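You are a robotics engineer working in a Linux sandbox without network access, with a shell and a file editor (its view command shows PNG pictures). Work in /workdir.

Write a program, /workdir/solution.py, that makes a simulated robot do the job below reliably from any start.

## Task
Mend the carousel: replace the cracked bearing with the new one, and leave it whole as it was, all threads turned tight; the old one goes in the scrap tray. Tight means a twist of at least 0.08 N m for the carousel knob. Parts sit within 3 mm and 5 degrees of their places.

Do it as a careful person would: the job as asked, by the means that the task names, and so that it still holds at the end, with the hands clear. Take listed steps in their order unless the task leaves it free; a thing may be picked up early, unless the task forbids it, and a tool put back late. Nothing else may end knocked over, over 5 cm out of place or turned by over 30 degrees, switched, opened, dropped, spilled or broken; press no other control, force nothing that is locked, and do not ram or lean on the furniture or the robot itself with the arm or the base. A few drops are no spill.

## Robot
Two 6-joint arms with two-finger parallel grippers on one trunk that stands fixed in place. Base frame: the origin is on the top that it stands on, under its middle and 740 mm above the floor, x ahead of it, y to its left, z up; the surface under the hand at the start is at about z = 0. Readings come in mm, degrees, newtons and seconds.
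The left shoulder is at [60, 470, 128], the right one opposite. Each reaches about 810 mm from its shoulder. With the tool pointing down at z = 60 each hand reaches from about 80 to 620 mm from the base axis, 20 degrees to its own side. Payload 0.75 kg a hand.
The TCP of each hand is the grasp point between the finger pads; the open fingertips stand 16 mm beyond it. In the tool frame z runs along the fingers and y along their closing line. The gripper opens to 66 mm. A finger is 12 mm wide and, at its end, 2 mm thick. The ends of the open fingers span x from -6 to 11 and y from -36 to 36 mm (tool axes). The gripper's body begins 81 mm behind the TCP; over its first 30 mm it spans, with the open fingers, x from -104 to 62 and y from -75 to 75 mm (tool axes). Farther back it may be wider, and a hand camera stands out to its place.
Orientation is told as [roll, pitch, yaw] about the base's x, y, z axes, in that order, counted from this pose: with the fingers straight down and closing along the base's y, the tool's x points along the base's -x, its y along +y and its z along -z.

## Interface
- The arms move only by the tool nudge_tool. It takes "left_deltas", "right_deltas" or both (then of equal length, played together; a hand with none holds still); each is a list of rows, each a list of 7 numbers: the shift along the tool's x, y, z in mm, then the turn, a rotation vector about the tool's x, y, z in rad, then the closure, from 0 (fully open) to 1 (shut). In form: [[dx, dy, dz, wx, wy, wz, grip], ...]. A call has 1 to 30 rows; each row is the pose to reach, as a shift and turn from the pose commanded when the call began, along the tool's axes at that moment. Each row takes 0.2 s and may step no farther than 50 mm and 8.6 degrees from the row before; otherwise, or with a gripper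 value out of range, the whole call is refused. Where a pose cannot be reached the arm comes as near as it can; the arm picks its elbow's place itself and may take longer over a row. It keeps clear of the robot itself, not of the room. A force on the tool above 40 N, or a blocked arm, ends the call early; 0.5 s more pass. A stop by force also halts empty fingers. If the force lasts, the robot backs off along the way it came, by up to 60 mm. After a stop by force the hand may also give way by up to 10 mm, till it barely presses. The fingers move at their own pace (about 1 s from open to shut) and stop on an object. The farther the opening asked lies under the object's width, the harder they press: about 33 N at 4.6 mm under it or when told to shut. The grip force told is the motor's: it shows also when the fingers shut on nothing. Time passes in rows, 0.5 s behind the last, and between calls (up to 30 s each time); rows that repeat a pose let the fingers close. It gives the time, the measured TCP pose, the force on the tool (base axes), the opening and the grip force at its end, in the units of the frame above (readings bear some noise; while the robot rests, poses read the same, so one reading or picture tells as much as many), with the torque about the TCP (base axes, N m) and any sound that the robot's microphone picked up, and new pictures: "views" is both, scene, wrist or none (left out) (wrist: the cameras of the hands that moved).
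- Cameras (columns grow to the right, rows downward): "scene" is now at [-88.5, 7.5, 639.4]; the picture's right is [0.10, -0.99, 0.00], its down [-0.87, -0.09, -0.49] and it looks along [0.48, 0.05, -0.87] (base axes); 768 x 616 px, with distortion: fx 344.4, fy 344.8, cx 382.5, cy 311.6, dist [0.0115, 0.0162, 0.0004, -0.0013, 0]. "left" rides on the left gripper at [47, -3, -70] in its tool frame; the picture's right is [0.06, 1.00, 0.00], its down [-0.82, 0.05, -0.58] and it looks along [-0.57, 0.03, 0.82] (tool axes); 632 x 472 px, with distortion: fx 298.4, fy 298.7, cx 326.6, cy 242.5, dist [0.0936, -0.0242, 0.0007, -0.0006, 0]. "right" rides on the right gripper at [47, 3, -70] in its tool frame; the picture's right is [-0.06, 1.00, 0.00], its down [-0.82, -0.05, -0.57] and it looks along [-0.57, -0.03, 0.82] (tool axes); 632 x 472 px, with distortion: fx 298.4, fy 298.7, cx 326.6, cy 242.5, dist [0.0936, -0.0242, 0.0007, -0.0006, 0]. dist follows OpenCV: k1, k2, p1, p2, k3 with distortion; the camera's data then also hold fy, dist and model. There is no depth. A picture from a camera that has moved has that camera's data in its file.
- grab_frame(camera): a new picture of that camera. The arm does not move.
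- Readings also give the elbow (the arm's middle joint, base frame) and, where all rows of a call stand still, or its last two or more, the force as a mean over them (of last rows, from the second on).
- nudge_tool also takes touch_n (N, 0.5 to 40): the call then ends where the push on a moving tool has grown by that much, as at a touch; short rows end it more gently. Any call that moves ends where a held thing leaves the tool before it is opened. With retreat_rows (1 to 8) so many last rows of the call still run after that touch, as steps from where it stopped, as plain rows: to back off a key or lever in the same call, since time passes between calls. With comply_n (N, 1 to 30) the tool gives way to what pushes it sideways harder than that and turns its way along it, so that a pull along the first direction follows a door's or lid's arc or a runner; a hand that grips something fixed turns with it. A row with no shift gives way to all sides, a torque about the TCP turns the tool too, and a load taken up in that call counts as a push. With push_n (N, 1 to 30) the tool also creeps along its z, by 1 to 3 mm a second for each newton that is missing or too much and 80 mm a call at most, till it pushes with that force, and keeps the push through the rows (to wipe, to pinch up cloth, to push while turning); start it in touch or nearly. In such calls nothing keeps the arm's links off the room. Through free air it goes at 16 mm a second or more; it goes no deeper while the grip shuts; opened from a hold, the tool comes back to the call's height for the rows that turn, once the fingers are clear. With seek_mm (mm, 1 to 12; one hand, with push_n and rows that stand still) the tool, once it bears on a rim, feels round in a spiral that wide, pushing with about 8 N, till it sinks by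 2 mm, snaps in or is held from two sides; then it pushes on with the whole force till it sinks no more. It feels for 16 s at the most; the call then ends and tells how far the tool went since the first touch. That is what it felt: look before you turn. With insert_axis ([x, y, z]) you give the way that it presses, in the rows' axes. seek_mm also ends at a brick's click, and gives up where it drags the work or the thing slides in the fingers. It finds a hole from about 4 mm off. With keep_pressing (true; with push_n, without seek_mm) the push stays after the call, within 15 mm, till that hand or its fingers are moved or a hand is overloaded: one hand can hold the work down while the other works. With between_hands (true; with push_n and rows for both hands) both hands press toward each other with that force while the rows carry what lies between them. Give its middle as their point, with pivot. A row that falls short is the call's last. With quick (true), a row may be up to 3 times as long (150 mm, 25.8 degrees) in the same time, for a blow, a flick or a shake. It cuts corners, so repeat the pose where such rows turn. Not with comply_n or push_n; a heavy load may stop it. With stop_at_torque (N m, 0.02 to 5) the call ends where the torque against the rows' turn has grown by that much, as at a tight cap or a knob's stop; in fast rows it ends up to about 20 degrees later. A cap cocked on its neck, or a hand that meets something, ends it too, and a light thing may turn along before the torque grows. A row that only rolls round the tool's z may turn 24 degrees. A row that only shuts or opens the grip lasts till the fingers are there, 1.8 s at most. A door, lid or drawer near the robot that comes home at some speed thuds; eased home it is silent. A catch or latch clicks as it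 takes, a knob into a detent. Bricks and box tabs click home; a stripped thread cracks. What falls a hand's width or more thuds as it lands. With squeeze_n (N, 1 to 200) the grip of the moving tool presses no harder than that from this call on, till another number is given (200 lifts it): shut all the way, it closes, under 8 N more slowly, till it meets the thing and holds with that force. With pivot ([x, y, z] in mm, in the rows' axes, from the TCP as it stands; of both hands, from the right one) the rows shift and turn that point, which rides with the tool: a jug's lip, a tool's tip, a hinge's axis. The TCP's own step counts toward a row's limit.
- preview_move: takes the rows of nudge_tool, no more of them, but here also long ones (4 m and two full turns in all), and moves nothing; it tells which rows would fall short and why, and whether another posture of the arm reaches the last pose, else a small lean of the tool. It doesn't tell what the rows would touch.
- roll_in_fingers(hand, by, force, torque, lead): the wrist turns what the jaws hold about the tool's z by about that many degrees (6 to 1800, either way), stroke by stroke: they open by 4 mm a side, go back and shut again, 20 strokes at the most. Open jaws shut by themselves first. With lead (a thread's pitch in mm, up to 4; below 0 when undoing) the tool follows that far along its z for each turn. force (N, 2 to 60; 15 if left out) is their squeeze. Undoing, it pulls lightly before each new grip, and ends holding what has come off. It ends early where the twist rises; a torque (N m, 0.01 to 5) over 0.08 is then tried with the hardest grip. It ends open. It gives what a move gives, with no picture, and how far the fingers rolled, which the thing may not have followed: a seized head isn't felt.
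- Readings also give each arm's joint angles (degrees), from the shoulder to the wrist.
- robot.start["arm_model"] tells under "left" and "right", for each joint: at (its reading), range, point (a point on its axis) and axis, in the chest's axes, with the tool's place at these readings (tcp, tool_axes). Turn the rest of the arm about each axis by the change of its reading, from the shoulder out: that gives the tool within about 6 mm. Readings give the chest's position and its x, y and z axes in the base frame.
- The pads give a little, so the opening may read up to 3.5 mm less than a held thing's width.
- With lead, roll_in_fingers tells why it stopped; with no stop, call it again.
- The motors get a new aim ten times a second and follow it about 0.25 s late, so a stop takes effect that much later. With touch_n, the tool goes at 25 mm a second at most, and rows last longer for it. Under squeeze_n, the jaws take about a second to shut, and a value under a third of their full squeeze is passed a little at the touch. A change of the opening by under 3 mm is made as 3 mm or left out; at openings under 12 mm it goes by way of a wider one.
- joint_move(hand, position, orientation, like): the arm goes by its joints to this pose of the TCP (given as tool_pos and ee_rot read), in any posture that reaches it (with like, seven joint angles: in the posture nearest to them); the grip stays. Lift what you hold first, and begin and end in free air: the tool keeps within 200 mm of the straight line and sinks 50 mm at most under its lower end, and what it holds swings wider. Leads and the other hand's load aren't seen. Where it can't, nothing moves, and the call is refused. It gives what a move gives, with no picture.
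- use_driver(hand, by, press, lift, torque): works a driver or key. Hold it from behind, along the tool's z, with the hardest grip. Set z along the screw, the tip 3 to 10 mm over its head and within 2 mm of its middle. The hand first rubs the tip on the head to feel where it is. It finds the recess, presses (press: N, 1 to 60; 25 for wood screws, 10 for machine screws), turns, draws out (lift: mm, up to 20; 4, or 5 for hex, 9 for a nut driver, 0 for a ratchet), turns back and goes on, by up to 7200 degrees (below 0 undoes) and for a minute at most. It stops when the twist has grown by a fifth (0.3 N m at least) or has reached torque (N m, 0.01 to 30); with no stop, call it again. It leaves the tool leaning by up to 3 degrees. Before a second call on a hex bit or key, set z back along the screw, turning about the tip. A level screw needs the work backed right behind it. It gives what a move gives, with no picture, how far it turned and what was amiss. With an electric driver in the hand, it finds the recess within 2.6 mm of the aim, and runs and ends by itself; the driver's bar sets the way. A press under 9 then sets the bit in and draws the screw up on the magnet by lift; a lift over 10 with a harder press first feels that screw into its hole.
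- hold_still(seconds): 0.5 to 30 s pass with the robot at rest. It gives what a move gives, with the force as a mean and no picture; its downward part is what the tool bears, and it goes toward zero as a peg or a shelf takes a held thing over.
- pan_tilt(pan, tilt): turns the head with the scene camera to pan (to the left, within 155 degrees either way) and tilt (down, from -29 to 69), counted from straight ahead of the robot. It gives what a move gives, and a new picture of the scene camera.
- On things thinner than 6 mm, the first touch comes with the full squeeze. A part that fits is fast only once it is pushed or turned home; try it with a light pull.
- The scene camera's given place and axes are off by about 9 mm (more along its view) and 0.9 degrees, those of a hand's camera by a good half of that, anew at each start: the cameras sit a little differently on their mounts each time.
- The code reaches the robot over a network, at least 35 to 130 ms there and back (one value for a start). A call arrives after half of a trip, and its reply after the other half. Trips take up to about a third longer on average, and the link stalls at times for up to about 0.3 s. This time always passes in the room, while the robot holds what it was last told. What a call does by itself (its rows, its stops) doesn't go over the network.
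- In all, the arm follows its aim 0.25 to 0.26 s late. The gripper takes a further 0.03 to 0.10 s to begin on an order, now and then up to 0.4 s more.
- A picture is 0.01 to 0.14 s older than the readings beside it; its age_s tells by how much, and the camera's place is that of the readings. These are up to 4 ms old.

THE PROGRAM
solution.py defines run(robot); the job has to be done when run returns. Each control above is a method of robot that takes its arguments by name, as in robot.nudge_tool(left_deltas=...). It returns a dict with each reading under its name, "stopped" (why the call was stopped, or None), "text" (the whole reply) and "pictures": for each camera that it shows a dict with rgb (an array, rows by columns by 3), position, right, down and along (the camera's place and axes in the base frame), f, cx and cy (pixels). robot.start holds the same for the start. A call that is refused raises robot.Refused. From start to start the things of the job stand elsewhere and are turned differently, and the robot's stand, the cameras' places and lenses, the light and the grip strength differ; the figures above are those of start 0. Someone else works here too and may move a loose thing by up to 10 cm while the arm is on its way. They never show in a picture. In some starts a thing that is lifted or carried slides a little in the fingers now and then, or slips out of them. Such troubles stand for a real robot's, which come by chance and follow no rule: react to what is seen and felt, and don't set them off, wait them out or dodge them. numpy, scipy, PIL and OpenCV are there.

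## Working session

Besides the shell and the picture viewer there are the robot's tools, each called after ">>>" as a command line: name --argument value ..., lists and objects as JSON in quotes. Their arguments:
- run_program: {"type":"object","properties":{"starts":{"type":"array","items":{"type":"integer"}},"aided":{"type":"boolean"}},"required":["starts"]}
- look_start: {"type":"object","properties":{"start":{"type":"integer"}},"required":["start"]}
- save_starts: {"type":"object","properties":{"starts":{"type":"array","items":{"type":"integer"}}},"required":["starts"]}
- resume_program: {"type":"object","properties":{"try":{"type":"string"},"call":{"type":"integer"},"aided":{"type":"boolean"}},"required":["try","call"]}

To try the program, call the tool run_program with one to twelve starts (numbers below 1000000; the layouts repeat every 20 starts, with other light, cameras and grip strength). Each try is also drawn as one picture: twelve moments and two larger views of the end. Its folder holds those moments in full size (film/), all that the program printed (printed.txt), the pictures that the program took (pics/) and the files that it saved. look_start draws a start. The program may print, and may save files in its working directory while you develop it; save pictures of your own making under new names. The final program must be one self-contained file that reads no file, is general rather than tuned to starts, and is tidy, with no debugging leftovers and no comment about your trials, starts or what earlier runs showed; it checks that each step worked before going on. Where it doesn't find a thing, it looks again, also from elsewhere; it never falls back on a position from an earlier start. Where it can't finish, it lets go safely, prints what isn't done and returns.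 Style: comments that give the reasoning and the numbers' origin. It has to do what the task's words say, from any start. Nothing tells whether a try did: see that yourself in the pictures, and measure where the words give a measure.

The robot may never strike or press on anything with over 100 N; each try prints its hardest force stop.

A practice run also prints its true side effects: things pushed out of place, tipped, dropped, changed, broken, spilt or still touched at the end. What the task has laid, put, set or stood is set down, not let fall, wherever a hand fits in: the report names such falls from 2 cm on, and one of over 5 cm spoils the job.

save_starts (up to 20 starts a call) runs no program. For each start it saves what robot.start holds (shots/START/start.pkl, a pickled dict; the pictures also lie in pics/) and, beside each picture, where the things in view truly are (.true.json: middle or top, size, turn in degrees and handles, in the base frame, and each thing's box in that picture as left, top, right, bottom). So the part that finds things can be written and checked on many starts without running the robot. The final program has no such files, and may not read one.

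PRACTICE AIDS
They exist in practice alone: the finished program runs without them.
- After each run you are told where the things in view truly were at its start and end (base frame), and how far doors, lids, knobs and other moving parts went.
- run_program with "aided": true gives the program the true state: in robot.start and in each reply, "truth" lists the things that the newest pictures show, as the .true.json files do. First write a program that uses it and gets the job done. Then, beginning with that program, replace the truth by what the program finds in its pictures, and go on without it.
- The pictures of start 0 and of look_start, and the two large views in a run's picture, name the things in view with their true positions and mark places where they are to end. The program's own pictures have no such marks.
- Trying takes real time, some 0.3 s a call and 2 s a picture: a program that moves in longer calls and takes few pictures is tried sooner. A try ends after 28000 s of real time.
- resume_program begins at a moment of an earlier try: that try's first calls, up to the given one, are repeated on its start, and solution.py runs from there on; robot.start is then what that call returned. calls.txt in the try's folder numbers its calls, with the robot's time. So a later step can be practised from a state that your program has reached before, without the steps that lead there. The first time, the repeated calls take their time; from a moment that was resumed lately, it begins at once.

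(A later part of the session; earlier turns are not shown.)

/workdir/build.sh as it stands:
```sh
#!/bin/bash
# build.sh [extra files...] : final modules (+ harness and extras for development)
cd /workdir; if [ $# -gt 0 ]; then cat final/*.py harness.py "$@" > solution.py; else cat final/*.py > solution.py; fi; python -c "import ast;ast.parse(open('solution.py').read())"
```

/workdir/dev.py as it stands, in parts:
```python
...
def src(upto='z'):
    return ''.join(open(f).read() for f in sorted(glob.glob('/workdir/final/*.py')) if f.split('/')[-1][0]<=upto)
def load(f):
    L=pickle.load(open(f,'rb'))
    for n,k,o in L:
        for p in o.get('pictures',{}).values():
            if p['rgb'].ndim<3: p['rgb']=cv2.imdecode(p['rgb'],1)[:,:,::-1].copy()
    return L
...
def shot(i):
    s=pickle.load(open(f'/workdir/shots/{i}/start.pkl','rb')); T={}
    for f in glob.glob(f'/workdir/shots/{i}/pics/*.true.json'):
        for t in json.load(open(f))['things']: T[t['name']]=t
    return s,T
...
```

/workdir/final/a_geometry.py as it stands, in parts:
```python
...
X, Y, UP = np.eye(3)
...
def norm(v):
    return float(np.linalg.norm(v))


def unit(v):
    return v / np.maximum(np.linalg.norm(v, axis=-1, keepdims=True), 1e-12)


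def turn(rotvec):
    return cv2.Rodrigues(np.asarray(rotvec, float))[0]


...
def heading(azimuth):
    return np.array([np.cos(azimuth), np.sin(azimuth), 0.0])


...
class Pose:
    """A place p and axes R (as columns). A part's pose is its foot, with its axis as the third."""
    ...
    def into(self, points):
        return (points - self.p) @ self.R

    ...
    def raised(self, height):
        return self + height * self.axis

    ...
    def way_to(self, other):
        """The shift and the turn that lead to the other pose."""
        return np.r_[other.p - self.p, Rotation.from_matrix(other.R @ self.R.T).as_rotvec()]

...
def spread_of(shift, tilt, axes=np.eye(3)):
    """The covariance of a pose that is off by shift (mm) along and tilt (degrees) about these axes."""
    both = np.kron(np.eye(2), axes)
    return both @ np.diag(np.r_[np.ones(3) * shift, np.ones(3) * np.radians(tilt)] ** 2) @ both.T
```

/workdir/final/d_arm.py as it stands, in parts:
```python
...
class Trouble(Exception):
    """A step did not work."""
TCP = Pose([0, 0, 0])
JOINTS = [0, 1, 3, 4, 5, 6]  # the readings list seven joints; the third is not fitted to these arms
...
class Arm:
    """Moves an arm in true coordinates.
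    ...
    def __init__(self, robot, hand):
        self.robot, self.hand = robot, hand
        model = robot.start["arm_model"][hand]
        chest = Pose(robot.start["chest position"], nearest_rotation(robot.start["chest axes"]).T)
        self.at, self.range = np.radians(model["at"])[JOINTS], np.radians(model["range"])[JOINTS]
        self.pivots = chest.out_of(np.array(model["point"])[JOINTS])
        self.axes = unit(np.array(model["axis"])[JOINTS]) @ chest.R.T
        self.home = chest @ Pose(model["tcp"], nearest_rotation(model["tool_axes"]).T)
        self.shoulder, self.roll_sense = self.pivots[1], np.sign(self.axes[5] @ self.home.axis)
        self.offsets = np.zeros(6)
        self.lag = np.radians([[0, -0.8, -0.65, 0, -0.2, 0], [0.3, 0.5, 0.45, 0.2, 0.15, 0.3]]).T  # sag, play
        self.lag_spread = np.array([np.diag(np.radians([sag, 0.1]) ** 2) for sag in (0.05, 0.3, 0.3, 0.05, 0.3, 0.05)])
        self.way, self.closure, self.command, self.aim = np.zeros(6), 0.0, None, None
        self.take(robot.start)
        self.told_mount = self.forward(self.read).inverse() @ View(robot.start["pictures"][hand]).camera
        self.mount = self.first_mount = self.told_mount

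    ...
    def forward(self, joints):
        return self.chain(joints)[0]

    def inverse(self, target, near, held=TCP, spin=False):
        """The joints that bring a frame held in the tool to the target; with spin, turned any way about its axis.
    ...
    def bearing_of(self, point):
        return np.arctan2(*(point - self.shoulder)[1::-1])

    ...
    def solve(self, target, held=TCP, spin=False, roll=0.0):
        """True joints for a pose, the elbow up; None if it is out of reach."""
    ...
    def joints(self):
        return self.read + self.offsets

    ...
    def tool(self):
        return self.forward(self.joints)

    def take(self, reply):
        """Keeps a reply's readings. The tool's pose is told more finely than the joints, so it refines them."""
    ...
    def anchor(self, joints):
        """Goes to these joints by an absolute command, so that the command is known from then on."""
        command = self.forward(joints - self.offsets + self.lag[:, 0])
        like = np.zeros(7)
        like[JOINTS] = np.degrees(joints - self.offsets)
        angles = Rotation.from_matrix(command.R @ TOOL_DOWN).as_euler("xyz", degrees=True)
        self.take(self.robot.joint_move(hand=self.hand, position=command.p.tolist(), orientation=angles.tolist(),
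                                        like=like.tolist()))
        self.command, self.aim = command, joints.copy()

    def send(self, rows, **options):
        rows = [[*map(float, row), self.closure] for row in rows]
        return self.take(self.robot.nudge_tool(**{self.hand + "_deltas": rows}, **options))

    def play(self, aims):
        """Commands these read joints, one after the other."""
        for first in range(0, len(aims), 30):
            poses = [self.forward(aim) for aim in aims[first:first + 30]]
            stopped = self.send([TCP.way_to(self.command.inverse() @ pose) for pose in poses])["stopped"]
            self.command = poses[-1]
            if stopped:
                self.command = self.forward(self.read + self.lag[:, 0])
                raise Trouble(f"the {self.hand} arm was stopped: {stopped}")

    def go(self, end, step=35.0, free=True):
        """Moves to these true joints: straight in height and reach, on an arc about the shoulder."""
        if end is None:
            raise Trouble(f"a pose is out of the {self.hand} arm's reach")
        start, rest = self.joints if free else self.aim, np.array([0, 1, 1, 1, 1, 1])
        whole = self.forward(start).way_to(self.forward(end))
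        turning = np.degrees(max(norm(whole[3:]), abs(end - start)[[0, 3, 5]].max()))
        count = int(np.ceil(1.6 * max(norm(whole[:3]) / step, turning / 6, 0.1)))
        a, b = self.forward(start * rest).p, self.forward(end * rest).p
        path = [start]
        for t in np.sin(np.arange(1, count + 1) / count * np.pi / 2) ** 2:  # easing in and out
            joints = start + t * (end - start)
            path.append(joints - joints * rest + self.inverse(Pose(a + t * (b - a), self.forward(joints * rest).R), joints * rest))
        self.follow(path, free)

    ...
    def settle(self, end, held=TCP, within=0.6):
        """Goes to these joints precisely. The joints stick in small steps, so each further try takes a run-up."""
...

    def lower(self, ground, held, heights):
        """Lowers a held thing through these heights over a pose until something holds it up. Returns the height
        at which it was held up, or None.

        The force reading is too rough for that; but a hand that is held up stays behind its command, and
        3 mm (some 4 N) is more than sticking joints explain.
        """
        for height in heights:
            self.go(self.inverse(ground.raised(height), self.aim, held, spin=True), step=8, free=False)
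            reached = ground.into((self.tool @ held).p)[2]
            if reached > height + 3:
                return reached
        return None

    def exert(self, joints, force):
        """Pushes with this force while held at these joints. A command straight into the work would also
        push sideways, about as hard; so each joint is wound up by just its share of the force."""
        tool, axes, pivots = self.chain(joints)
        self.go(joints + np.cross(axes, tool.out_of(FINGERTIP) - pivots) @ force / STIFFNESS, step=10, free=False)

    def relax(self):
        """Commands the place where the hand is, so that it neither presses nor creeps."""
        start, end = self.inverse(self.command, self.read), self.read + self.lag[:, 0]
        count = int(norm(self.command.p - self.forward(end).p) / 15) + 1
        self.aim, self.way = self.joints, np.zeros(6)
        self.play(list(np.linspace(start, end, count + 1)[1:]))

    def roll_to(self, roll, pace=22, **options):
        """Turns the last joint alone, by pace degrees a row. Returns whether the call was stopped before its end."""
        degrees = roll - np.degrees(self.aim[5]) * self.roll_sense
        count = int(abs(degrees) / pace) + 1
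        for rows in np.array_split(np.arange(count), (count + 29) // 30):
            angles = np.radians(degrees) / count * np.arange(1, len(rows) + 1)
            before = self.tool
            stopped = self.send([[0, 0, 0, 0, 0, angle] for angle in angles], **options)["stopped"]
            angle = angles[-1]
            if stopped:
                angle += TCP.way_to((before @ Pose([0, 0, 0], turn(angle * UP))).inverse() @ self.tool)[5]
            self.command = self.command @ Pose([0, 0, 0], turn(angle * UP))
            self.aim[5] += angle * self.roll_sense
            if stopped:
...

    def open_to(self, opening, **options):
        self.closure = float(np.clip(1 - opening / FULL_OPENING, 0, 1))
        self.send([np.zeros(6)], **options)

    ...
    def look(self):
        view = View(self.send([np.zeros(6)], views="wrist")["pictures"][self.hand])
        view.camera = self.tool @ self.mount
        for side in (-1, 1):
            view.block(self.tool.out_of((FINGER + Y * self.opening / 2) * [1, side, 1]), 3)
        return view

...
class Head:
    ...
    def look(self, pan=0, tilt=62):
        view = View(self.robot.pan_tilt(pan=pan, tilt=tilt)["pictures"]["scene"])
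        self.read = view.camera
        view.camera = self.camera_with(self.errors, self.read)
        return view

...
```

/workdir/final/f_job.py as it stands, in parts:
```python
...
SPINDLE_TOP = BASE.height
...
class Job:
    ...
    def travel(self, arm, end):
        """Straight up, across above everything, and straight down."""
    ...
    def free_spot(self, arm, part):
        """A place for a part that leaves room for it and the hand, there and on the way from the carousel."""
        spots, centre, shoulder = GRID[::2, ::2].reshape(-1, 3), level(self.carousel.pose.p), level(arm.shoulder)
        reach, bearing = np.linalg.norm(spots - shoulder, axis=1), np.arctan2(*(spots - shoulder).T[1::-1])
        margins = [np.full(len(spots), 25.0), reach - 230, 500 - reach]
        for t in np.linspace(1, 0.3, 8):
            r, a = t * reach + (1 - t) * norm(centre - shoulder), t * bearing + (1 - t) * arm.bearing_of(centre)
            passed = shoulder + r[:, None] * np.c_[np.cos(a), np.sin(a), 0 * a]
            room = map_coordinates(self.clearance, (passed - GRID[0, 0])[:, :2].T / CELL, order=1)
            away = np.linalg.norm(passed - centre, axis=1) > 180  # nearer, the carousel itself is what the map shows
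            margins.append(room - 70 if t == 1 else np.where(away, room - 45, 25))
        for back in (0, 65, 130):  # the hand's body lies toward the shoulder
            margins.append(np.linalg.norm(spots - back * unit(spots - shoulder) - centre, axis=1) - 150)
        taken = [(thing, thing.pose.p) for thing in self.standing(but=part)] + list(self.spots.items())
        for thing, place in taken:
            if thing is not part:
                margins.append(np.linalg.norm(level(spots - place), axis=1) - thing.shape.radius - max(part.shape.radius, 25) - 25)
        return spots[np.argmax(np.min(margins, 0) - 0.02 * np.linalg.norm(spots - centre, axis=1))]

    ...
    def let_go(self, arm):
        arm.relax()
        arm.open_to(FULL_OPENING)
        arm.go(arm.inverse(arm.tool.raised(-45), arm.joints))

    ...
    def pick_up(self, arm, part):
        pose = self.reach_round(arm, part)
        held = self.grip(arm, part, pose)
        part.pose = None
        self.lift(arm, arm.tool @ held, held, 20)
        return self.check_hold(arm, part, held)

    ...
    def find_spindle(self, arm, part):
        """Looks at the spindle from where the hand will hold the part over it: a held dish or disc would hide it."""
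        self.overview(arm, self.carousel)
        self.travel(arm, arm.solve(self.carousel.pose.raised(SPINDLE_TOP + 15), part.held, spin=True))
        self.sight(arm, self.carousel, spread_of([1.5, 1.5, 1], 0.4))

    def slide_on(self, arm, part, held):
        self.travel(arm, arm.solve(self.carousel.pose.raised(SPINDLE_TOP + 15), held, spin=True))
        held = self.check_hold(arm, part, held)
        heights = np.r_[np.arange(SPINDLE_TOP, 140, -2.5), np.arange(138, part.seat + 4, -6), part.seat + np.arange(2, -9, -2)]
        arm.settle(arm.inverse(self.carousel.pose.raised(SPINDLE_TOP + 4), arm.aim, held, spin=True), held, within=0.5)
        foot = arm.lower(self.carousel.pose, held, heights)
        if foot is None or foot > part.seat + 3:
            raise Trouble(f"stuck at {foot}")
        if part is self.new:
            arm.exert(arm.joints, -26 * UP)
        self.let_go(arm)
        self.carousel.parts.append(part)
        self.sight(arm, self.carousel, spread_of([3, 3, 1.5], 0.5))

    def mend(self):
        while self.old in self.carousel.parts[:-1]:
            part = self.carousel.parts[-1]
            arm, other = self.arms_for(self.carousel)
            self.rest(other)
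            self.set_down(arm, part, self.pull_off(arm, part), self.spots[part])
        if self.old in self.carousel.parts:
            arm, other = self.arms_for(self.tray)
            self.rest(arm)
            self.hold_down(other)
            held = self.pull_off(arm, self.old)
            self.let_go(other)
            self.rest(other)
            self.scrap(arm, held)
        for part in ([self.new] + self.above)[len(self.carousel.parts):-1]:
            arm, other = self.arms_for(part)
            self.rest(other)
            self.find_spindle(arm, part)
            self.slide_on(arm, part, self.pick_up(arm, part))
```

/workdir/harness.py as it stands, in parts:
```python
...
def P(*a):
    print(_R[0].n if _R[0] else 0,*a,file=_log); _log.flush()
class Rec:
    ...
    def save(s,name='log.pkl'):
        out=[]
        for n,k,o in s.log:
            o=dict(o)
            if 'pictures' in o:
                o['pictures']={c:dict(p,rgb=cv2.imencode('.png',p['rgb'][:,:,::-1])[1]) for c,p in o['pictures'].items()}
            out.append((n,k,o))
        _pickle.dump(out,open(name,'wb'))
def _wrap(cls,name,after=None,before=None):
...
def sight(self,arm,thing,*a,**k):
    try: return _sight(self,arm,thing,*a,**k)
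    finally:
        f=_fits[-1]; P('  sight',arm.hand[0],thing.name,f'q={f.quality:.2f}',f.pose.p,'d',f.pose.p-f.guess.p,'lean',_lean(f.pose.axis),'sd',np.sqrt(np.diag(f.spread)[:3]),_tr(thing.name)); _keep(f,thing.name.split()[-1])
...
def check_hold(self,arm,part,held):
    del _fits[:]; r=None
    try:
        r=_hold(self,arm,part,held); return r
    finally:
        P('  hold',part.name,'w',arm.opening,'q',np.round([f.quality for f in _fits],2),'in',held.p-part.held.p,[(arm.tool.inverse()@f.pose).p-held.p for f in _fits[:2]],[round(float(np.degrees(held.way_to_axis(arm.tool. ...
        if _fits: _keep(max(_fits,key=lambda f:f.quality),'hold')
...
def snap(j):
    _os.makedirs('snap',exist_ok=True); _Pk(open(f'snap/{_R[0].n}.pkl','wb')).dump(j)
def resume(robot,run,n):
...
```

View /workdir/runs/016_start25/film.png

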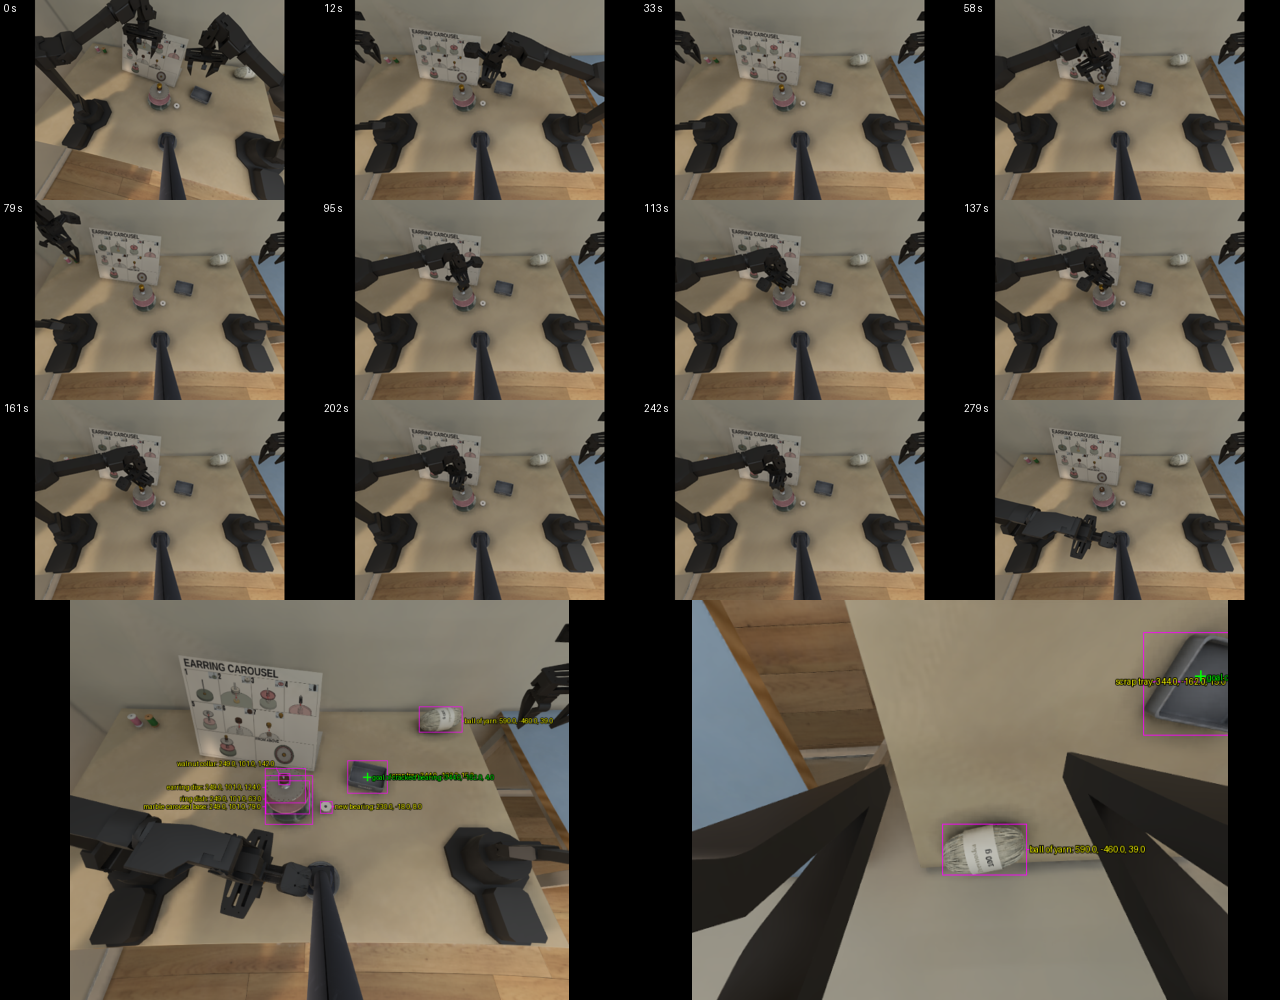

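```bash
cd /workdir && cat t/spots.py t/scenes.py; grep -h spot runs/016_*/dev.txt
```

```text
from dev import *
exec(src('f'))
S=pickle.load(open('scenes.pkl','rb')); ims=[]
class Rb: start=shot(0)[0]
for run,p,T in S:
    j=Job(Rb); s=Survey(View(p)); j.carousel.pose=s.find(j.carousel,60).pose
    for t in (j.tray,j.new):
        f=s.find(t); t.pose=f.pose if f else None
    j.clearance=c=s.clearance()
    im=s.view.sample(s.view.rgb,s.pixels)[:,:,::-1].copy(); im[c==0]//=2; im=cv2.resize(im,None,fx=2,fy=2)
    for part in sorted(j.above,key=lambda p:-p.shape.radius):
        q=j.spots[part]=j.free_spot(j.arms[0],part); u=((q-GRID[0,0])/CELL*2).astype(int); cv2.circle(im,(u[1],u[0]),int(part.shape.radius/CELL*2),(0,0,255),1)
    ims.append(im[::-1,::-1][20:,:400])
grid(ims,4)
from dev import *
import os
S=[]
for run in sorted(os.listdir('runs')):
    if not os.path.exists(f'runs/{run}/log.pkl') or int(run[:3])<8 or int(run[:3])==9: continue
    L=pickle.load(open(f'runs/{run}/log.pkl','rb')); T={}
    for n,k,o in L:
        for t in o.get('truth',[]) or []: T.setdefault(t['name'],t)
    for n,k,o in L:
        if n=='pan_tilt':
            p=o['pictures']['scene']; p['rgb']=cv2.imdecode(p['rgb'],1)[:,:,::-1].copy(); S.append((run,p,dict(T))); break
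pickle.dump(S,open('scenes.pkl','wb')); print(len(S))
32   spot ring dish [190. 230.   0.]
32   spot earring disc [ 30. 160.   0.]
32   spot walnut collar [300. 320.   0.]
32   spot carousel knob [300. 400.   0.]
32   spot spacer sleeve [310. 210.   0.]
32   spot ring dish [110. 190.   0.]
32   spot earring disc [300. 340.   0.]
32   spot walnut collar [380. 450.   0.]
32   spot carousel knob [320. 520.   0.]
32   spot spacer sleeve [150.  30.   0.]
32   spot ring dish [120. 180.   0.]
32   spot earring disc [290. 290.   0.]
32   spot walnut collar [320. 420.   0.]
32   spot carousel knob [140.  40.   0.]
32   spot spacer sleeve [-10. 140.   0.]
33   spot ring dish [260. 290.   0.]
33   spot earring disc [ 80. 190.   0.]
33   spot walnut collar [310. 420.   0.]
33   spot carousel knob [-20. 130.   0.]
33   spot spacer sleeve [-20. 240.   0.]
```

```bash
cd /workdir && python - <<'E'
import re
s=open('final/d_arm.py').read()
s=s.replace("self.way, self.closure, self.command, self.aim = np.zeros(6), 0.0, None, None","self.way, self.closure = np.zeros(6), 0.0\n        self.aim, self.sent = None, None  # the true joints last aimed at, and the command that was sent for them")
s=s.replace('''        command = self.forward(joints - self.offsets + self.lag[:, 0])
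        like = np.zeros(7)
        like[JOINTS] = np.degrees(joints - self.offsets)
''','''        sent, like = joints - self.offsets + self.lag[:, 0], np.zeros(7)
        command, like[JOINTS] = self.forward(sent), np.degrees(sent)
''')
s=s.replace("self.command, self.aim = command, joints.copy()","self.aim, self.sent = joints.copy(), sent")
a=s.index("    def send(self"); b=s.index("    def go(self")
s=s[:a]+'''    def send(self, rows, **options):
        """Plays rows. A call that ends early leaves the command where the hand is."""
        rows = [[*map(float, row), self.closure] for row in rows]
        reply = self.take(self.robot.nudge_tool(**{self.hand + "_deltas": rows}, **options))
        if reply["stopped"] or "out of reach" in reply["text"]:
            self.aim, self.sent, self.way = self.joints, self.read.copy(), np.zeros(6)
            if "stop_at_torque" not in options:
                raise Trouble(f"the {self.hand} arm was stopped: {reply['stopped'] or 'out of reach'}")
        return reply

    def play(self, commands):
        """Commands these joints, one after the other, with rows between where a step is too long for one."""
        rows = [self.sent]
        for command in commands:
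            step = self.forward(rows[-1]).way_to(self.forward(command))
            count = int(max(norm(step[:3]) / 42, np.degrees(norm(step[3:])) / 7.5)) + 1
            rows += list(np.linspace(rows[-1], command, count + 1)[1:])
        for first in range(1, len(rows), 30):
            start = self.forward(self.sent).inverse()
            self.send([TCP.way_to(start @ self.forward(row)) for row in rows[first:first + 30]])
            self.sent = rows[first:first + 30][-1]

'''+s[b:]
a=s.index("    def lower(self"); b=s.index("    def exert(self")
s=s[:a]+'''    def lower(self, ground, held, heights):
        """Lowers a held thing through these heights over a pose until something holds it up. Returns the height
        at which it was held up, or None.

        The force reading is too rough for that; but a hand that is held up falls behind its aim, and
        3.5 mm (some 4 N) within three steps is more than sticking joints explain.
        """
        behind = [(self.tool.p - self.forward(self.aim).p)[2]]
        for height in heights:
            self.go(self.inverse(ground.raised(height), self.aim, held, spin=True), step=8, free=False)
            behind.append(ground.into((self.tool @ held).p)[2] - height)
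            if behind[-1] > min(behind[-4:]) + 3.5:
                return height + behind[-1]
        return None

'''+s[b:]
a=s.index("    def relax(self"); b=s.index("    def open_to(self")
s=s[:a]+'''    def relax(self):
        """Commands the place where the hand is, so that it neither presses nor creeps."""
        end = self.read + self.lag[:, 0]
        count = int(norm(self.forward(self.sent).p - self.forward(end).p) / 15) + 1
        self.aim, self.way = self.joints, np.zeros(6)
        self.play(np.linspace(self.sent, end, count + 1)[1:])

    def roll_to(self, roll, pace=22, **options):
        """Turns the last joint alone, by pace degrees a row. Returns whether the call was stopped before its end."""
        degrees = roll - np.degrees(self.aim[5]) * self.roll_sense
        count = int(abs(degrees) / pace) + 1
        for rows in np.array_split(np.arange(count), (count + 29) // 30):
            angles = np.radians(degrees) / count * np.arange(1, len(rows) + 1)
            if self.send([[0, 0, 0, 0, 0, angle] for angle in angles], **options)["stopped"]:
                return True
            change = np.r_[np.zeros(5), angles[-1] * self.roll_sense]
            self.aim, self.sent = self.aim + change, self.sent + change
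        return False

'''+s[b:]
open('final/d_arm.py','w').write(s)
s=open('final/f_job.py').read()
s=s.replace("margins = [np.full(len(spots), 25.0), reach - 230, 500 - reach]","beyond = np.linalg.norm(spots + 50 * unit(spots - shoulder), axis=1)  # the hand overhangs toward the post\n        margins = [np.full(len(spots), 25.0), reach - 210, 500 - reach, spots[:, 0] + 30, beyond - 140]")
open('final/f_job.py','w').write(s)
E
cat > t/a.py <<'E'
from dev import *
exec(src('f'))
class Rb: start=shot(0)[0]
for h in ('left','right'):
    a=Arm(Rb,h); print(np.cross(a.home.p-a.pivots[5],a.axes[5]),np.cross(a.axes[5],a.home.axis))
    q=a.read.copy(); q2=q.copy(); q2[5]+=3; print((a.forward(q)@Pose([0,0,0],turn(3*a.roll_sense*UP))).way_to(a.forward(q2))*[1,1,1,57,57,57])
E
./py t/a.py; ./py t/spots.py
```

```text
[-0.03 -0.03  0.  ] [-0.  0.  0.]
[-0.05  0.07  0.    0.    0.09  0.  ]
[ 0.04  0.1  -0.  ] [ 0. -0.  0.]
[-0.21  0.07  0.   -0.01  0.09 -0.  ]
```

View /workdir/v/a.png

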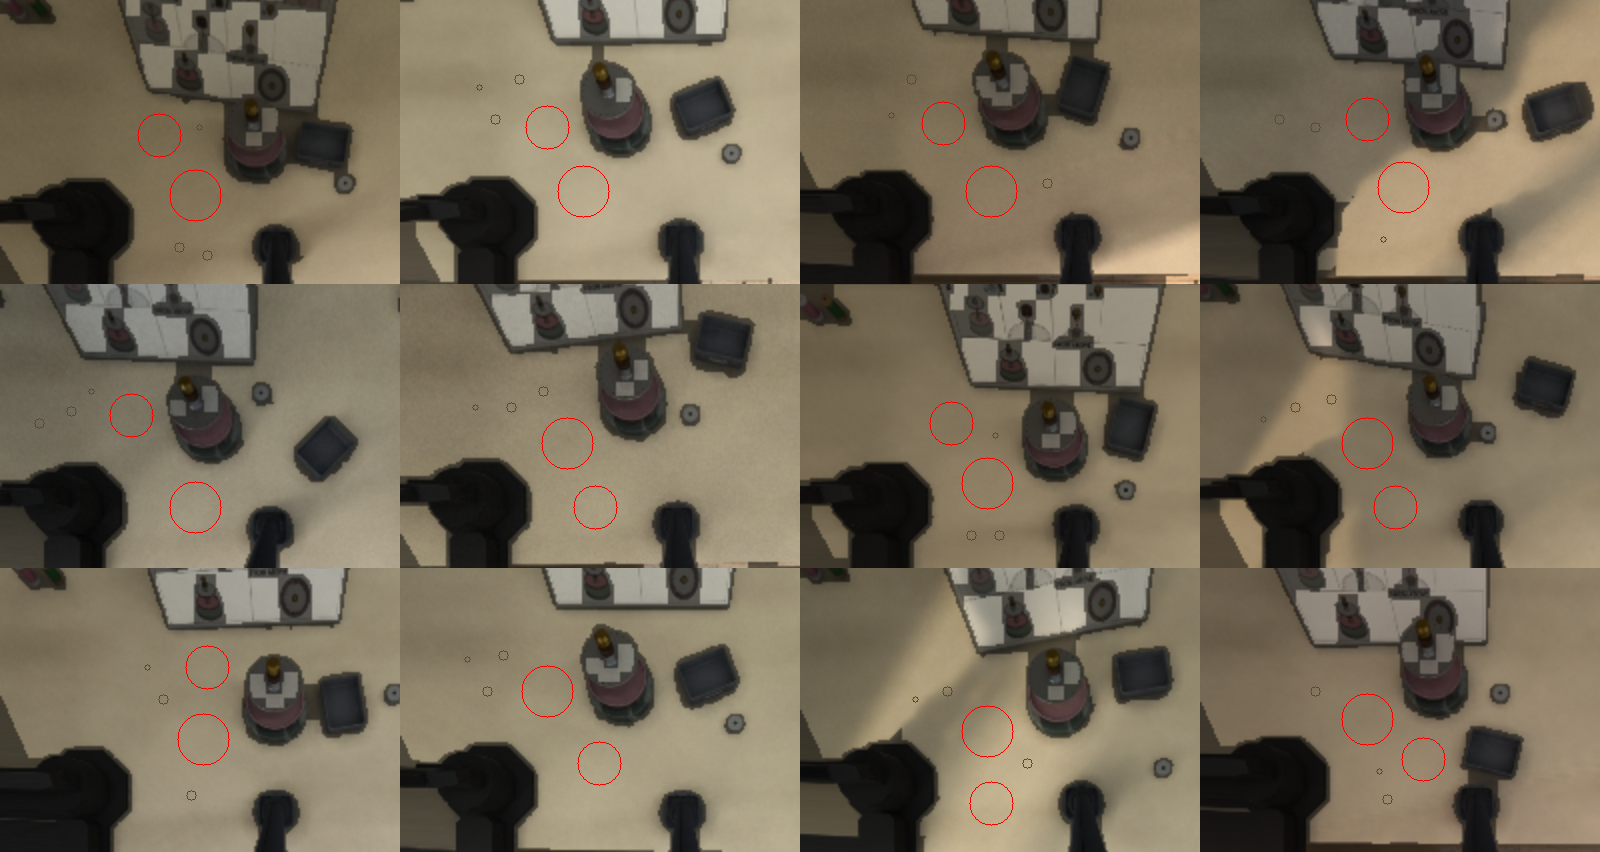

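```bash
cd /workdir && cat > exp/e11.py <<'E'
def run(robot):
    r,j=resume(robot,'016_start23',313)
    try:
        for a in j.arms: a.sent=a.inverse(a.command,a.read); del a.command
        arm=j.arms[1]; part=j.new
        j.find_spindle(arm,part); held=j.pick_up(arm,part)
        j.travel(arm, arm.solve(j.carousel.pose.raised(SPINDLE_TOP + 15), held, spin=True))
        held = j.check_hold(arm, part, held); snap(j); _pickle.dump((held.p,held.R),open('held.pkl','wb'))
        end=arm.inverse(j.carousel.pose.raised(SPINDLE_TOP + 12), arm.aim, held, spin=True); arm.go(end); P('lag',np.degrees(arm.lag.T))
        s0=arm.sent.copy(); e=np.eye(6)
        for d in list(np.arange(1,13)*0.08)+list(0.96-np.arange(1,21)*0.08):
            arm.play([s0+e[0]*np.radians(d)]*2); P('q1',round(d,2),np.round(np.degrees(arm.read-s0),3).tolist())
        c=end-arm.offsets+arm.lag[:,0]; rng=np.random.default_rng(0)
        for rows,hi,lo in ((2,.35,-.15),(2,.35,-.15),(2,.35,-.15),(2,.35,-.15),(1,.8,-.1),(1,.8,-.1),(1,.8,-.1),(1,.8,-.1),(3,.25,-.1),(3,.25,-.1),(3,.25,-.1),(3,.25,-.1)):
            n=28//rows; cc=c+np.radians(rng.uniform(-.2,.2,6))
            arm.play([cc+(-1)**k*np.array([1,1,-1,1,1,1])*(arm.lag[:,1]+np.radians(hi+(lo-hi)*k/(n-1))) for k in range(n) for _ in range(rows)]+[cc,cc])
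            P('dither',rows,np.round(np.degrees(arm.read-cc+arm.lag[:,0]),3).tolist(),(arm.forward(arm.read)@held).p-(arm.forward(cc-arm.lag[:,0])@held).p)
        arm.aim=end
    except Exception:
        P(_tb.format_exc()[-600:])
    finally:
        r.save()
E
./build.sh exp/e11.py
```

```text
(no output)
```

>>> resume_program --try "016_start23" --call 313 --aided true

```text
start 23: the program ran to its end; ended at 667 s after 69 calls; force stops 0; side effects: ec bearing is still touched; picture: runs/017_start23/film.png
truly, at the start (base frame, mm): new bearing middle [273.0, -37.0, 8.0], turned 97.0 degrees; ring dish middle [300.0, 100.0, 63.0], turned -90.0 degrees; earring disc middle [300.0, 100.0, 124.0], turned -90.0 degrees; walnut collar middle [300.0, 100.0, 142.0], turned -90.0 degrees; carousel knob middle [300.0, 100.0, 162.0], turned -90.0 degrees; scrap top [446.0, -117.0, 4.0], turned -103.0 degrees; marble carousel base middle [300.0, 100.0, 79.0], turned -90.0 degrees; scrap tray middle [446.0, -117.0, 15.0], turned -103.0 degrees; leaflet middle [558.0, 201.0, 133.0], turned -83.0 degrees
truly, at the end (base frame, mm): new bearing middle [300.0, 98.0, 175.0], turned 100.0 degrees; ring dish middle [125.0, 171.0, 15.0], turned -112.0 degrees; spacer sleeve middle [-6.0, 132.0, 17.0], turned -123.0 degrees; earring disc middle [300.0, 285.0, 12.0], turned -76.0 degrees; walnut collar middle [331.0, 417.0, 6.0], turned -45.0 degrees; carousel knob middle [146.0, 36.0, 13.0], turned -30.0 degrees; cracked bearing middle [456.0, -109.0, 12.0], turned -123.0 degrees; scrap top [447.0, -116.0, 4.0], turned -103.0 degrees; marble carousel base middle [300.0, 99.0, 79.0], turned -91.0 degrees; leaflet middle [558.0, 201.0,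 133.0], turned -83.0 degrees; scrap tray middle [447.0, -116.0, 15.0], turned -103.0 degrees
```

```bash
cd /workdir; grep -v "   go " runs/017_start23/dev.txt | cut -c1-200
```

```text
316   sight r carousel q=0.85 [293.9  101.15   0.15] d [ 0.75 -0.42  0.56] lean [ 0.11 -0.17] sd [0.12 0.21 0.28] [([300.0, 99.0, 79.0], -91.0, 0, 316)]
319   sight r carousel q=0.96 [293.91 100.55  -0.01] d [ 0.01 -0.61 -0.16] lean [-0.05 -0.09] sd [0.65 0.98 0.59] [([300.0, 99.0, 79.0], -91.0, 0, 319)]
319 == pick_up new bearing t=530
323   sight r new bearing q=0.92 [268.93 -33.48  -2.1 ] d [-0.33  1.47 -0.32] lean [-0.05 -0.09] sd [0.3  0.54 1.21] [([273.0, -37.0, 8.0], 97.0, 0, 323)]
326   sight r new bearing q=0.78 [267.04 -35.51  -0.15] d [-1.89 -2.03  1.95] lean [-0.41 -0.56] sd [0.19 0.4  0.2 ] [([273.0, -37.0, 8.0], 97.0, 0, 326)]
328   sight r new bearing q=0.85 [267.33 -36.03  -0.09] d [ 0.29 -0.52  0.05] lean [-0.28 -0.62] sd [0.12 0.22 0.1 ] [([273.0, -37.0, 8.0], 97.0, 0, 328)]
330   settle 2 [-0.07  0.2   0.56] [ 0.05 -0.02  0.  ] q [ 63.  17. 124.   5.  -7.   0.]
332   lift [-1.85  0.73 -0.32] F [-0.5  0.4 -3.6]
333   hold new bearing w 34.7 q [0.75 0.74] in [-0.74  0.   -0.32] [array([-0.62, -0.13,  0.9 ]), array([-0.82, -0.2 ,  1.31])] [0.9, 0.8] at [265.58 -35.47  19.89] [([271.0, -36.0, 28.0], 98.0, 0, 33
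337   hold new bearing w 34.7 q [0.73 0.75] in [-1.35 -0.13  0.57] [array([-0.  ,  0.09,  0.03]), array([-0.01,  0.1 ,  0.03])] [-0.0, -0.0] at [293.26 100.48 172.28] [([298.0, 98.0, 181.0], 100.0, 1,
338 lag [[-0.02 -1.27 -0.49  0.09 -0.41  0.04]
 [ 0.3   0.62  0.43  0.05  0.13  0.33]]
339 q1 0.08 [-0.214, 0.595, 0.385, -0.164, 0.199, 0.329]
340 q1 0.16 [-0.175, 0.608, 0.4, -0.264, 0.178, 0.369]
341 q1 0.24 [-0.063, 0.628, 0.399, -0.25, 0.177, 0.157]
342 q1 0.32 [0.164, 0.577, 0.534, -0.717, 0.089, 0.701]
343 q1 0.4 [0.172, 0.616, 0.463, -0.722, 0.22, 0.72]
344 q1 0.48 [0.195, 0.639, 0.559, -0.429, -0.125, 0.68]
345 q1 0.56 [0.34, 0.637, 0.636, -0.519, 0.005, 0.734]
346 q1 0.64 [0.451, 0.694, 0.528, -0.631, 0.17, 0.706]
347 q1 0.72 [0.477, 0.697, 0.566, -0.373, 0.209, 0.657]
348 q1 0.8 [0.487, 0.699, 0.593, -0.377, 0.279, 0.676]
349 q1 0.88 [0.666, 0.663, 0.673, -0.169, 0.232, 0.488]
350 q1 0.96 [0.674, 0.653, 0.713, 0.002, 0.198, 0.351]
351 q1 0.88 [0.676, 0.715, 0.587, 0.002, 0.361, 0.363]
352 q1 0.8 [0.672, 0.723, 0.593, 0.134, 0.351, 0.181]
353 q1 0.72 [0.653, 0.721, 0.616, 0.286, 0.336, -0.029]
354 q1 0.64 [0.669, 0.732, 0.599, 0.266, 0.342, -0.001]
355 q1 0.56 [0.663, 0.746, 0.596, 0.529, 0.34, -0.364]
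356 q1 0.48 [0.661, 0.73, 0.629, -0.218, 0.16, -0.043]
357 q1 0.4 [0.65, 0.741, 0.63, -0.203, 0.148, -0.064]
358 q1 0.32 [0.614, 0.747, 0.648, -0.054, 0.112, -0.074]
359 q1 0.24 [0.598, 0.74, 0.679, -0.032, 0.089, -0.104]
360 q1 0.16 [0.454, 0.794, 0.585, 0.026, 0.23, -0.172]
361 q1 0.08 [0.443, 0.805, 0.586, 0.041, 0.218, -0.193]
362 q1 0.0 [0.315, 0.742, 0.651, 0.129, 0.211, -0.216]
363 q1 -0.08 [0.155, 0.785, 0.646, 0.258, 0.169, -0.296]
364 q1 -0.16 [0.144, 0.793, 0.634, 0.273, 0.174, -0.316]
365 q1 -0.24 [0.042, 0.796, 0.629, 0.275, 0.176, -0.319]
366 q1 -0.32 [0.061, 0.802, 0.619, 0.123, 0.174, -0.109]
367 q1 -0.4 [-0.086, 0.779, 0.704, 0.29, 0.1, -0.143]
368 q1 -0.48 [-0.144, 0.814, 0.613, -0.208, 0.092, -0.057]
369 q1 -0.56 [-0.156, 0.826, 0.614, -0.193, 0.08, -0.078]
370 q1 -0.64 [-0.224, 0.81, 0.658, -0.232, 0.051, -0.024]
371 dither 2 [0.133, 0.063, 0.157, 0.29, -0.099, -0.177] [-1.98  0.58 -1.61]
372 dither 2 [0.075, -0.083, -0.055, -0.108, -0.029, 0.242] [-0.46  0.43  1.39]
373 dither 2 [0.074, 0.075, 0.021, 0.199, -0.078, 0.022] [-1.06  0.67 -0.74]
374 dither 2 [0.139, 0.053, -0.039, -0.151, -0.176, 0.145] [-0.8   1.06  0.18]
375 dither 1 [0.081, 0.064, 0.117, -0.151, -0.459, 0.2] [-0.11  1.   -0.41]
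376 dither 1 [0.065, 0.003, 0.221, -0.369, -0.176, 0.471] [-0.06 -0.33 -1.32]
377 dither 1 [0.072, 0.001, 0.104, -0.084, -0.293, 0.319] [-0.39  0.63 -0.06]
378 dither 1 [0.113, 0.114, 0.242, -0.419, -0.298, 0.609] [-0.31  0.15 -2.36]
379 dither 3 [0.127, 0.032, -0.064, -0.191, -0.121, 0.841] [-0.74  0.96  0.46]
380 dither 3 [0.11, 0.075, 0.068, 0.589, -0.041, -0.105] [-2.31  0.93 -1.16]
381 dither 3 [0.081, -0.035, -0.161, -0.064, -0.195, 0.278] [-0.26  1.28  2.16]
382 dither 3 [0.082, 0.139, -0.064, -0.116, 0.294, 0.506] [-0.88 -0.14 -1.77]
```

```bash
cd /workdir && cat > exp/e12.py <<'E'
def run(robot):
    r,j=resume(robot,'017_start23',337)
    try:
        arm=j.arms[1]; part=j.new; held=Pose(*_pickle.load(open('/workdir/runs/017_start23/held.pkl','rb'))); C=j.carousel.pose
        out=heading(arm.bearing_of(C.p)); side=np.cross(UP,out)
        def miss(): m=C.into((arm.tool@held).p); w=m@C.R.T; return np.array([w@out,w@side,m[2]])
        arm.settle(arm.inverse(C.raised(SPINDLE_TOP + 4), arm.aim, held, spin=True), held, within=0.8)
        rng=np.random.default_rng(0)
        for k in range(16):
            off=rng.uniform(-1.3,1.3,2); G=C+off[0]*out+off[1]*side
            arm.go(arm.inverse(G.raised(155),arm.aim,held,spin=True),step=8,free=False); tr=[miss()]
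            for h in (152,149,146.5,144,141.5):
                arm.go(arm.inverse(G.raised(h),arm.aim,held,spin=True),step=8,free=False); tr.append(miss())
            P('try',off,'|',*tr,'F',arm.force)
            if tr[-1][2]>146:
                # sweep
                s0=arm.sent.copy(); e=np.eye(6)[0]
                for d in (1,-1,1.6,-1.6,0):
                    arm.play(np.linspace(arm.sent,s0+e*np.radians(d),8)[1:]); P('    sweep',d,miss(),arm.force)
                    if miss()[2]<146: break
                arm.play([s0])
        arm.go(arm.inverse(C.raised(175),arm.aim,held,spin=True),step=8,free=False); j.sight(arm,j.carousel,spread_of([1.5, 1.5, 1], 0.4)); j.check_hold(arm,part,held)
    except Exception:
        P(_tb.format_exc()[-600:])
    finally:
        r.save()
E
./build.sh exp/e12.py
```

```text
(no output)
```

>>> resume_program --try "017_start23" --call 337 --aided true

```text
start 23: the program ran to its end; ended at 691 s after 119 calls; force stops 0; side effects: ec bearing is still touched; picture: runs/018_start23/film.png
truly, at the start (base frame, mm): new bearing middle [273.0, -37.0, 8.0], turned 97.0 degrees; ring dish middle [300.0, 100.0, 63.0], turned -90.0 degrees; earring disc middle [300.0, 100.0, 124.0], turned -90.0 degrees; walnut collar middle [300.0, 100.0, 142.0], turned -90.0 degrees; carousel knob middle [300.0, 100.0, 162.0], turned -90.0 degrees; scrap top [446.0, -117.0, 4.0], turned -103.0 degrees; marble carousel base middle [300.0, 100.0, 79.0], turned -90.0 degrees; scrap tray middle [446.0, -117.0, 15.0], turned -103.0 degrees; leaflet middle [558.0, 201.0, 133.0], turned -83.0 degrees
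truly, at the end (base frame, mm): new bearing middle [300.0, 97.0, 183.0], turned 101.0 degrees; ring dish middle [125.0, 171.0, 15.0], turned -112.0 degrees; spacer sleeve middle [-6.0, 132.0, 17.0], turned -123.0 degrees; earring disc middle [300.0, 285.0, 12.0], turned -76.0 degrees; walnut collar middle [331.0, 417.0, 6.0], turned -45.0 degrees; carousel knob middle [146.0, 36.0, 13.0], turned -30.0 degrees; cracked bearing middle [456.0, -109.0, 12.0], turned -123.0 degrees; scrap top [447.0, -116.0, 4.0], turned -103.0 degrees; marble carousel base middle [300.0, 99.0, 79.0], turned -91.0 degrees; leaflet middle [558.0, 201.0, 133.0], turned -83.0 degrees; scrap tray middle [447.0, -116.0, 15.0], turned -103.0 degrees
```

```bash
cd /workdir; grep -v "   go " runs/018_start23/dev.txt | cut -c1-220
```

```text
338   settle 1 [-0.29  0.28 -1.2 ] [-0.08  0.32  0.  ] q [66. 23. 79.  2. 32.  2.]
344 try [ 0.36 -0.6 ] | [  0.22  -0.62 156.42] [  0.54  -0.73 153.44] [  0.34  -0.75 150.74] [  0.07  -1.   147.94] [  0.44  -0.79 147.43] [  0.3   -0.29 144.84] F [-0.8  1.4  1.8]
350 try [-1.19 -1.26] | [ -1.2   -0.22 150.87] [ -1.15  -0.12 149.77] [ -1.03  -0.43 149.58] [ -0.84  -0.31 148.32] [ -0.51  -0.37 147.95] [ -0.07  -0.25 147.45] F [-0.2  1.8  3.4]
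351     sweep 1 [ -0.02   0.36 145.29] [2.6 2.2 3. ]
358 try [0.81 1.07] | [  0.56   1.23 154.98] [  0.65   1.92 152.53] [  0.63   1.97 150.91] [  0.58   2.22 148.93] [  1.     2.21 148.55] [  1.35   0.65 147.47] F [-0.1 -3.2  6.1]
359     sweep 1 [  1.3    0.67 147.38] [ 0.9 -5.1  6.7]
360     sweep -1 [  0.63  -0.43 142.66] [-0.3  2.1  1.9]
367 try [0.28 0.6 ] | [ -0.48   0.32 153.27] [ -0.47   0.54 150.69] [ -0.24   0.6  150.72] [ -0.08   0.86 147.83] [  0.26   0.94 147.52] [  0.4    0.7  144.55] F [1.2 0.9 1.6]
373 try [0.11 1.13] | [ -0.41   0.66 152.98] [  0.14   1.75 152.3 ] [  0.11   1.77 151.22] [  0.06   1.93 148.52] [  0.52   1.82 148.34] [  0.26   0.83 143.82] F [ 2.  -0.1  2.1]
379 try [ 0.82 -1.29] | [ -0.33  -0.84 153.07] [  0.69  -1.02 152.72] [  0.85  -0.91 151.05] [  0.41  -1.09 148.34] [  1.12  -0.72 148.04] [  1.48  -0.29 147.86] F [-2.3 -2.4  7.3]
380     sweep 1 [  0.5    0.78 142.03] [2.2 1.1 2.3]
387 try [ 0.93 -1.21] | [  0.58  -0.42 152.56] [  0.21  -0.57 149.19] [  0.29  -0.69 147.52] [  0.29  -0.29 146.53] [  0.41  -0.2  145.34] [  0.51  -0.23 143.24] F [0.2 1.2 1.9]
393 try [ 0.6  -0.84] | [ -0.76  -0.43 153.1 ] [  0.12  -1.52 153.16] [  0.15  -1.46 151.18] [  0.29  -1.4  148.57] [  0.66  -1.33 148.35] [  0.75  -1.29 148.35] F [-1.2 -1.3  3.5]
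394     sweep 1 [  0.17   0.57 142.22] [1.6 1.7 2.2]
401 try [0.94 0.11] | [  0.02   0.59 153.69] [  0.49   1.48 151.6 ] [  0.24   2.1  150.39] [  0.62   2.08 148.9 ] [  1.21   1.92 148.41] [  0.69   0.44 144.22] F [1.2 0.1 1.7]
407 try [-0.52 -0.2 ] | [ -0.98   0.91 151.67] [ -0.89   0.75 149.53] [ -0.87   0.83 148.42] [ -0.27   1.15 147.86] [  0.1    0.99 147.5 ] [  0.28   0.59 145.48] F [1.1 2.2 2.7]
413 try [-1.23 -0.98] | [ -1.09  -0.03 152.08] [ -1.14  -0.09 149.93] [ -1.    -0.19 148.25] [ -0.3    0.03 147.99] [ -0.01   0.09 147.51] [  0.33   0.29 146.33] F [0.1 3.3 1.7]
414     sweep 1 [ -0.34   0.51 145.81] [2.7 2.9 0.5]
421 try [0.44 0.38] | [ -0.98   0.34 152.87] [ -0.54   1.22 151.91] [ -0.72   1.44 150.4 ] [ -0.47   1.47 149.2 ] [  0.02   1.4  148.13] [  0.61   1.2  147.77] F [0.1 0.2 3.9]
422     sweep 1 [  0.39   0.99 144.09] [2.5 0.6 1.1]
429 try [ 0.3 -0.3] | [ -1.15  -0.42 152.5 ] [ -0.19  -1.01 152.06] [ -0.1   -0.96 150.36] [ -0.27  -0.78 148.48] [  0.18  -0.73 147.8 ] [  0.25  -0.26 144.16] F [-0.1  0.6  1.4]
435 try [1.29 1.25] | [  0.41   1.72 154.08] [  0.59   2.15 153.68] [  0.52   2.19 151.59] [  0.6    2.3  149.18] [  1.14   1.98 148.52] [  1.49   1.19 148.22] F [ 0.2 -3.   5.7]
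436     sweep 1 [  1.62   0.86 147.9 ] [ 1.9 -5.9  6.4]
437     sweep -1 [  1.79   0.85 147.96] [-1.2 -1.4  8.1]
438     sweep 1.6 [  1.65   0.56 147.7 ] [ 2.  -4.1  7.2]
439     sweep -1.6 [  1.44   0.29 147.44] [-4.1 -2.3  4.5]
440     sweep 0 [ -0.26   0.13 142.03] [ 0.5 -0.5  0.3]
447 try [0.48 0.39] | [ -1.2    0.12 152.65] [ -0.61   0.01 150.9 ] [ -0.49   0.21 149.62] [ -0.39   0.06 147.83] [ -0.07   0.04 147.43] [  0.29  -0.09 145.19] F [0.3 3.1 2. ]
453 try [ 0.49 -0.29] | [ -0.86   0.05 152.61] [ -0.67  -0.61 152.95] [ -0.51  -0.71 150.75] [  0.37  -0.71 148.34] [  0.69  -0.62 147.57] [  0.32  -0.05 145.16] F [0.3 2.2 1. ]
455   sight r carousel q=0.96 [294.11 100.42   0.11] d [ 0.21 -0.13  0.12] lean [-0.02  0.  ] sd [0.64 0.99 0.58] [([300.0, 99.0, 79.0], -91.0, 0, 455)]
456   hold new bearing w 34.7 q [0.74 0.72] in [-1.36 -0.05  0.6 ] [array([-0.02, -0.04, -0.  ]), array([-0.02, -0.04,  0.02])] [-0.0, -0.0] at [294.16  99.45 174.09] [([300.0, 97.0, 182.0], 101.0, 0, 456)]
```

```bash
cd /workdir && python - <<'E'
s=open('final/f_job.py').read()
a=s.index("    def slide_on(self"); b=s.index("    def mend(self")
s=s[:a]+'''    def sway_in(self, arm):
        """A part that has caught on a chamfer slides in when it is pushed sideways, with less than the 4 N that
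        would move the base. Returns whether it sank."""
        aim, z, out = arm.aim, arm.tool.p[2], heading(arm.bearing_of(arm.tool.p))
        side = np.cross(UP, out)
        for push in (1.2 * side, -1.2 * side, 2.2 * side, -2.2 * side, -2.5 * out, 2.5 * out):
            arm.exert(aim, push - 1.5 * UP)
            if arm.tool.p[2] < z - 1.8:
                break
        arm.go(aim, step=8, free=False)
        return arm.tool.p[2] < z - 1.5

    def slide_down(self, arm, part, held, seat):
        """Lowers a part over the spindle until it rests at this height: in short steps over the stud and the
        shoulder under it (at 148 mm), and again near the seat."""
        axis = self.carousel.pose
        arm.settle(arm.inverse(axis.raised(SPINDLE_TOP + 4), arm.aim, held, spin=True), held, within=0.8)
        heights = np.r_[np.arange(SPINDLE_TOP, 140, -2.5), np.arange(138, seat + 4, -7), seat + np.arange(2, -11, -2)]
        heights = iter(np.unique(heights[heights > seat - 11])[::-1])
        while (foot := arm.lower(axis, held, heights)) is not None:
            if foot < seat + 1.8:
                return foot
            if not self.sway_in(arm):
                break
        raise Trouble(f"the {part.name} does not go onto the spindle")

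    def slide_on(self, arm, part, held):
        self.travel(arm, arm.solve(self.carousel.pose.raised(SPINDLE_TOP + 15), held, spin=True))
        self.slide_down(arm, part, self.check_hold(arm, part, held), part.seat)
        if part is self.new:
            arm.exert(arm.joints, -26 * UP)
        self.let_go(arm)
        self.carousel.parts.append(part)
        self.sight(arm, self.carousel, spread_of([3, 3, 1.5], 0.5))

'''+s[b:]
open('final/f_job.py','w').write(s)
s=open('harness.py').read()
s+="_wrap(Job,'sway_in',lambda j,r,n,a:P('  sway',r,_R[0].n-n),lambda j,a:_R[0].n)\n"
open('harness.py','w').write(s)
E
cat > exp/e13.py <<'E'
def run(robot):
    r,j=resume(robot,'016_start23',313)
    try:
        for a in j.arms: a.sent=a.inverse(a.command,a.read); del a.command
        j.mend(); snap(j); j.head.look()
    except Exception:
        P(_tb.format_exc()[-600:])
    finally:
        r.save()
E
./build.sh exp/e13.py
```

```text
(no output)
```

>>> resume_program --try "016_start23" --call 313 --aided true

```text
start 23: the program ran to its end; ended at 863 s after 258 calls; force stops 0; side effects: none; picture: runs/019_start23/film.png
truly, at the start (base frame, mm): new bearing middle [273.0, -37.0, 8.0], turned 97.0 degrees; ring dish middle [300.0, 100.0, 63.0], turned -90.0 degrees; earring disc middle [300.0, 100.0, 124.0], turned -90.0 degrees; walnut collar middle [300.0, 100.0, 142.0], turned -90.0 degrees; carousel knob middle [300.0, 100.0, 162.0], turned -90.0 degrees; scrap top [446.0, -117.0, 4.0], turned -103.0 degrees; marble carousel base middle [300.0, 100.0, 79.0], turned -90.0 degrees; scrap tray middle [446.0, -117.0, 15.0], turned -103.0 degrees; leaflet middle [558.0, 201.0, 133.0], turned -83.0 degrees
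truly, at the end (base frame, mm): ring dish middle [300.0, 98.0, 63.0], turned -91.0 degrees; earring disc middle [299.0, 99.0, 124.0], turned -103.0 degrees; walnut collar middle [300.0, 98.0, 142.0], turned -98.0 degrees; carousel knob middle [146.0, 36.0, 13.0], turned -30.0 degrees; cracked bearing middle [456.0, -109.0, 12.0], turned -123.0 degrees; scrap top [447.0, -116.0, 4.0], turned -103.0 degrees; marble carousel base middle [300.0, 99.0, 79.0], turned -91.0 degrees; leaflet middle [558.0, 201.0, 133.0], turned -83.0 degrees; scrap tray middle [447.0, -116.0, 15.0], turned -103.0 degrees; ball of yarn middle [640.0, -460.0, 39.0], turned -78.0 degrees
```

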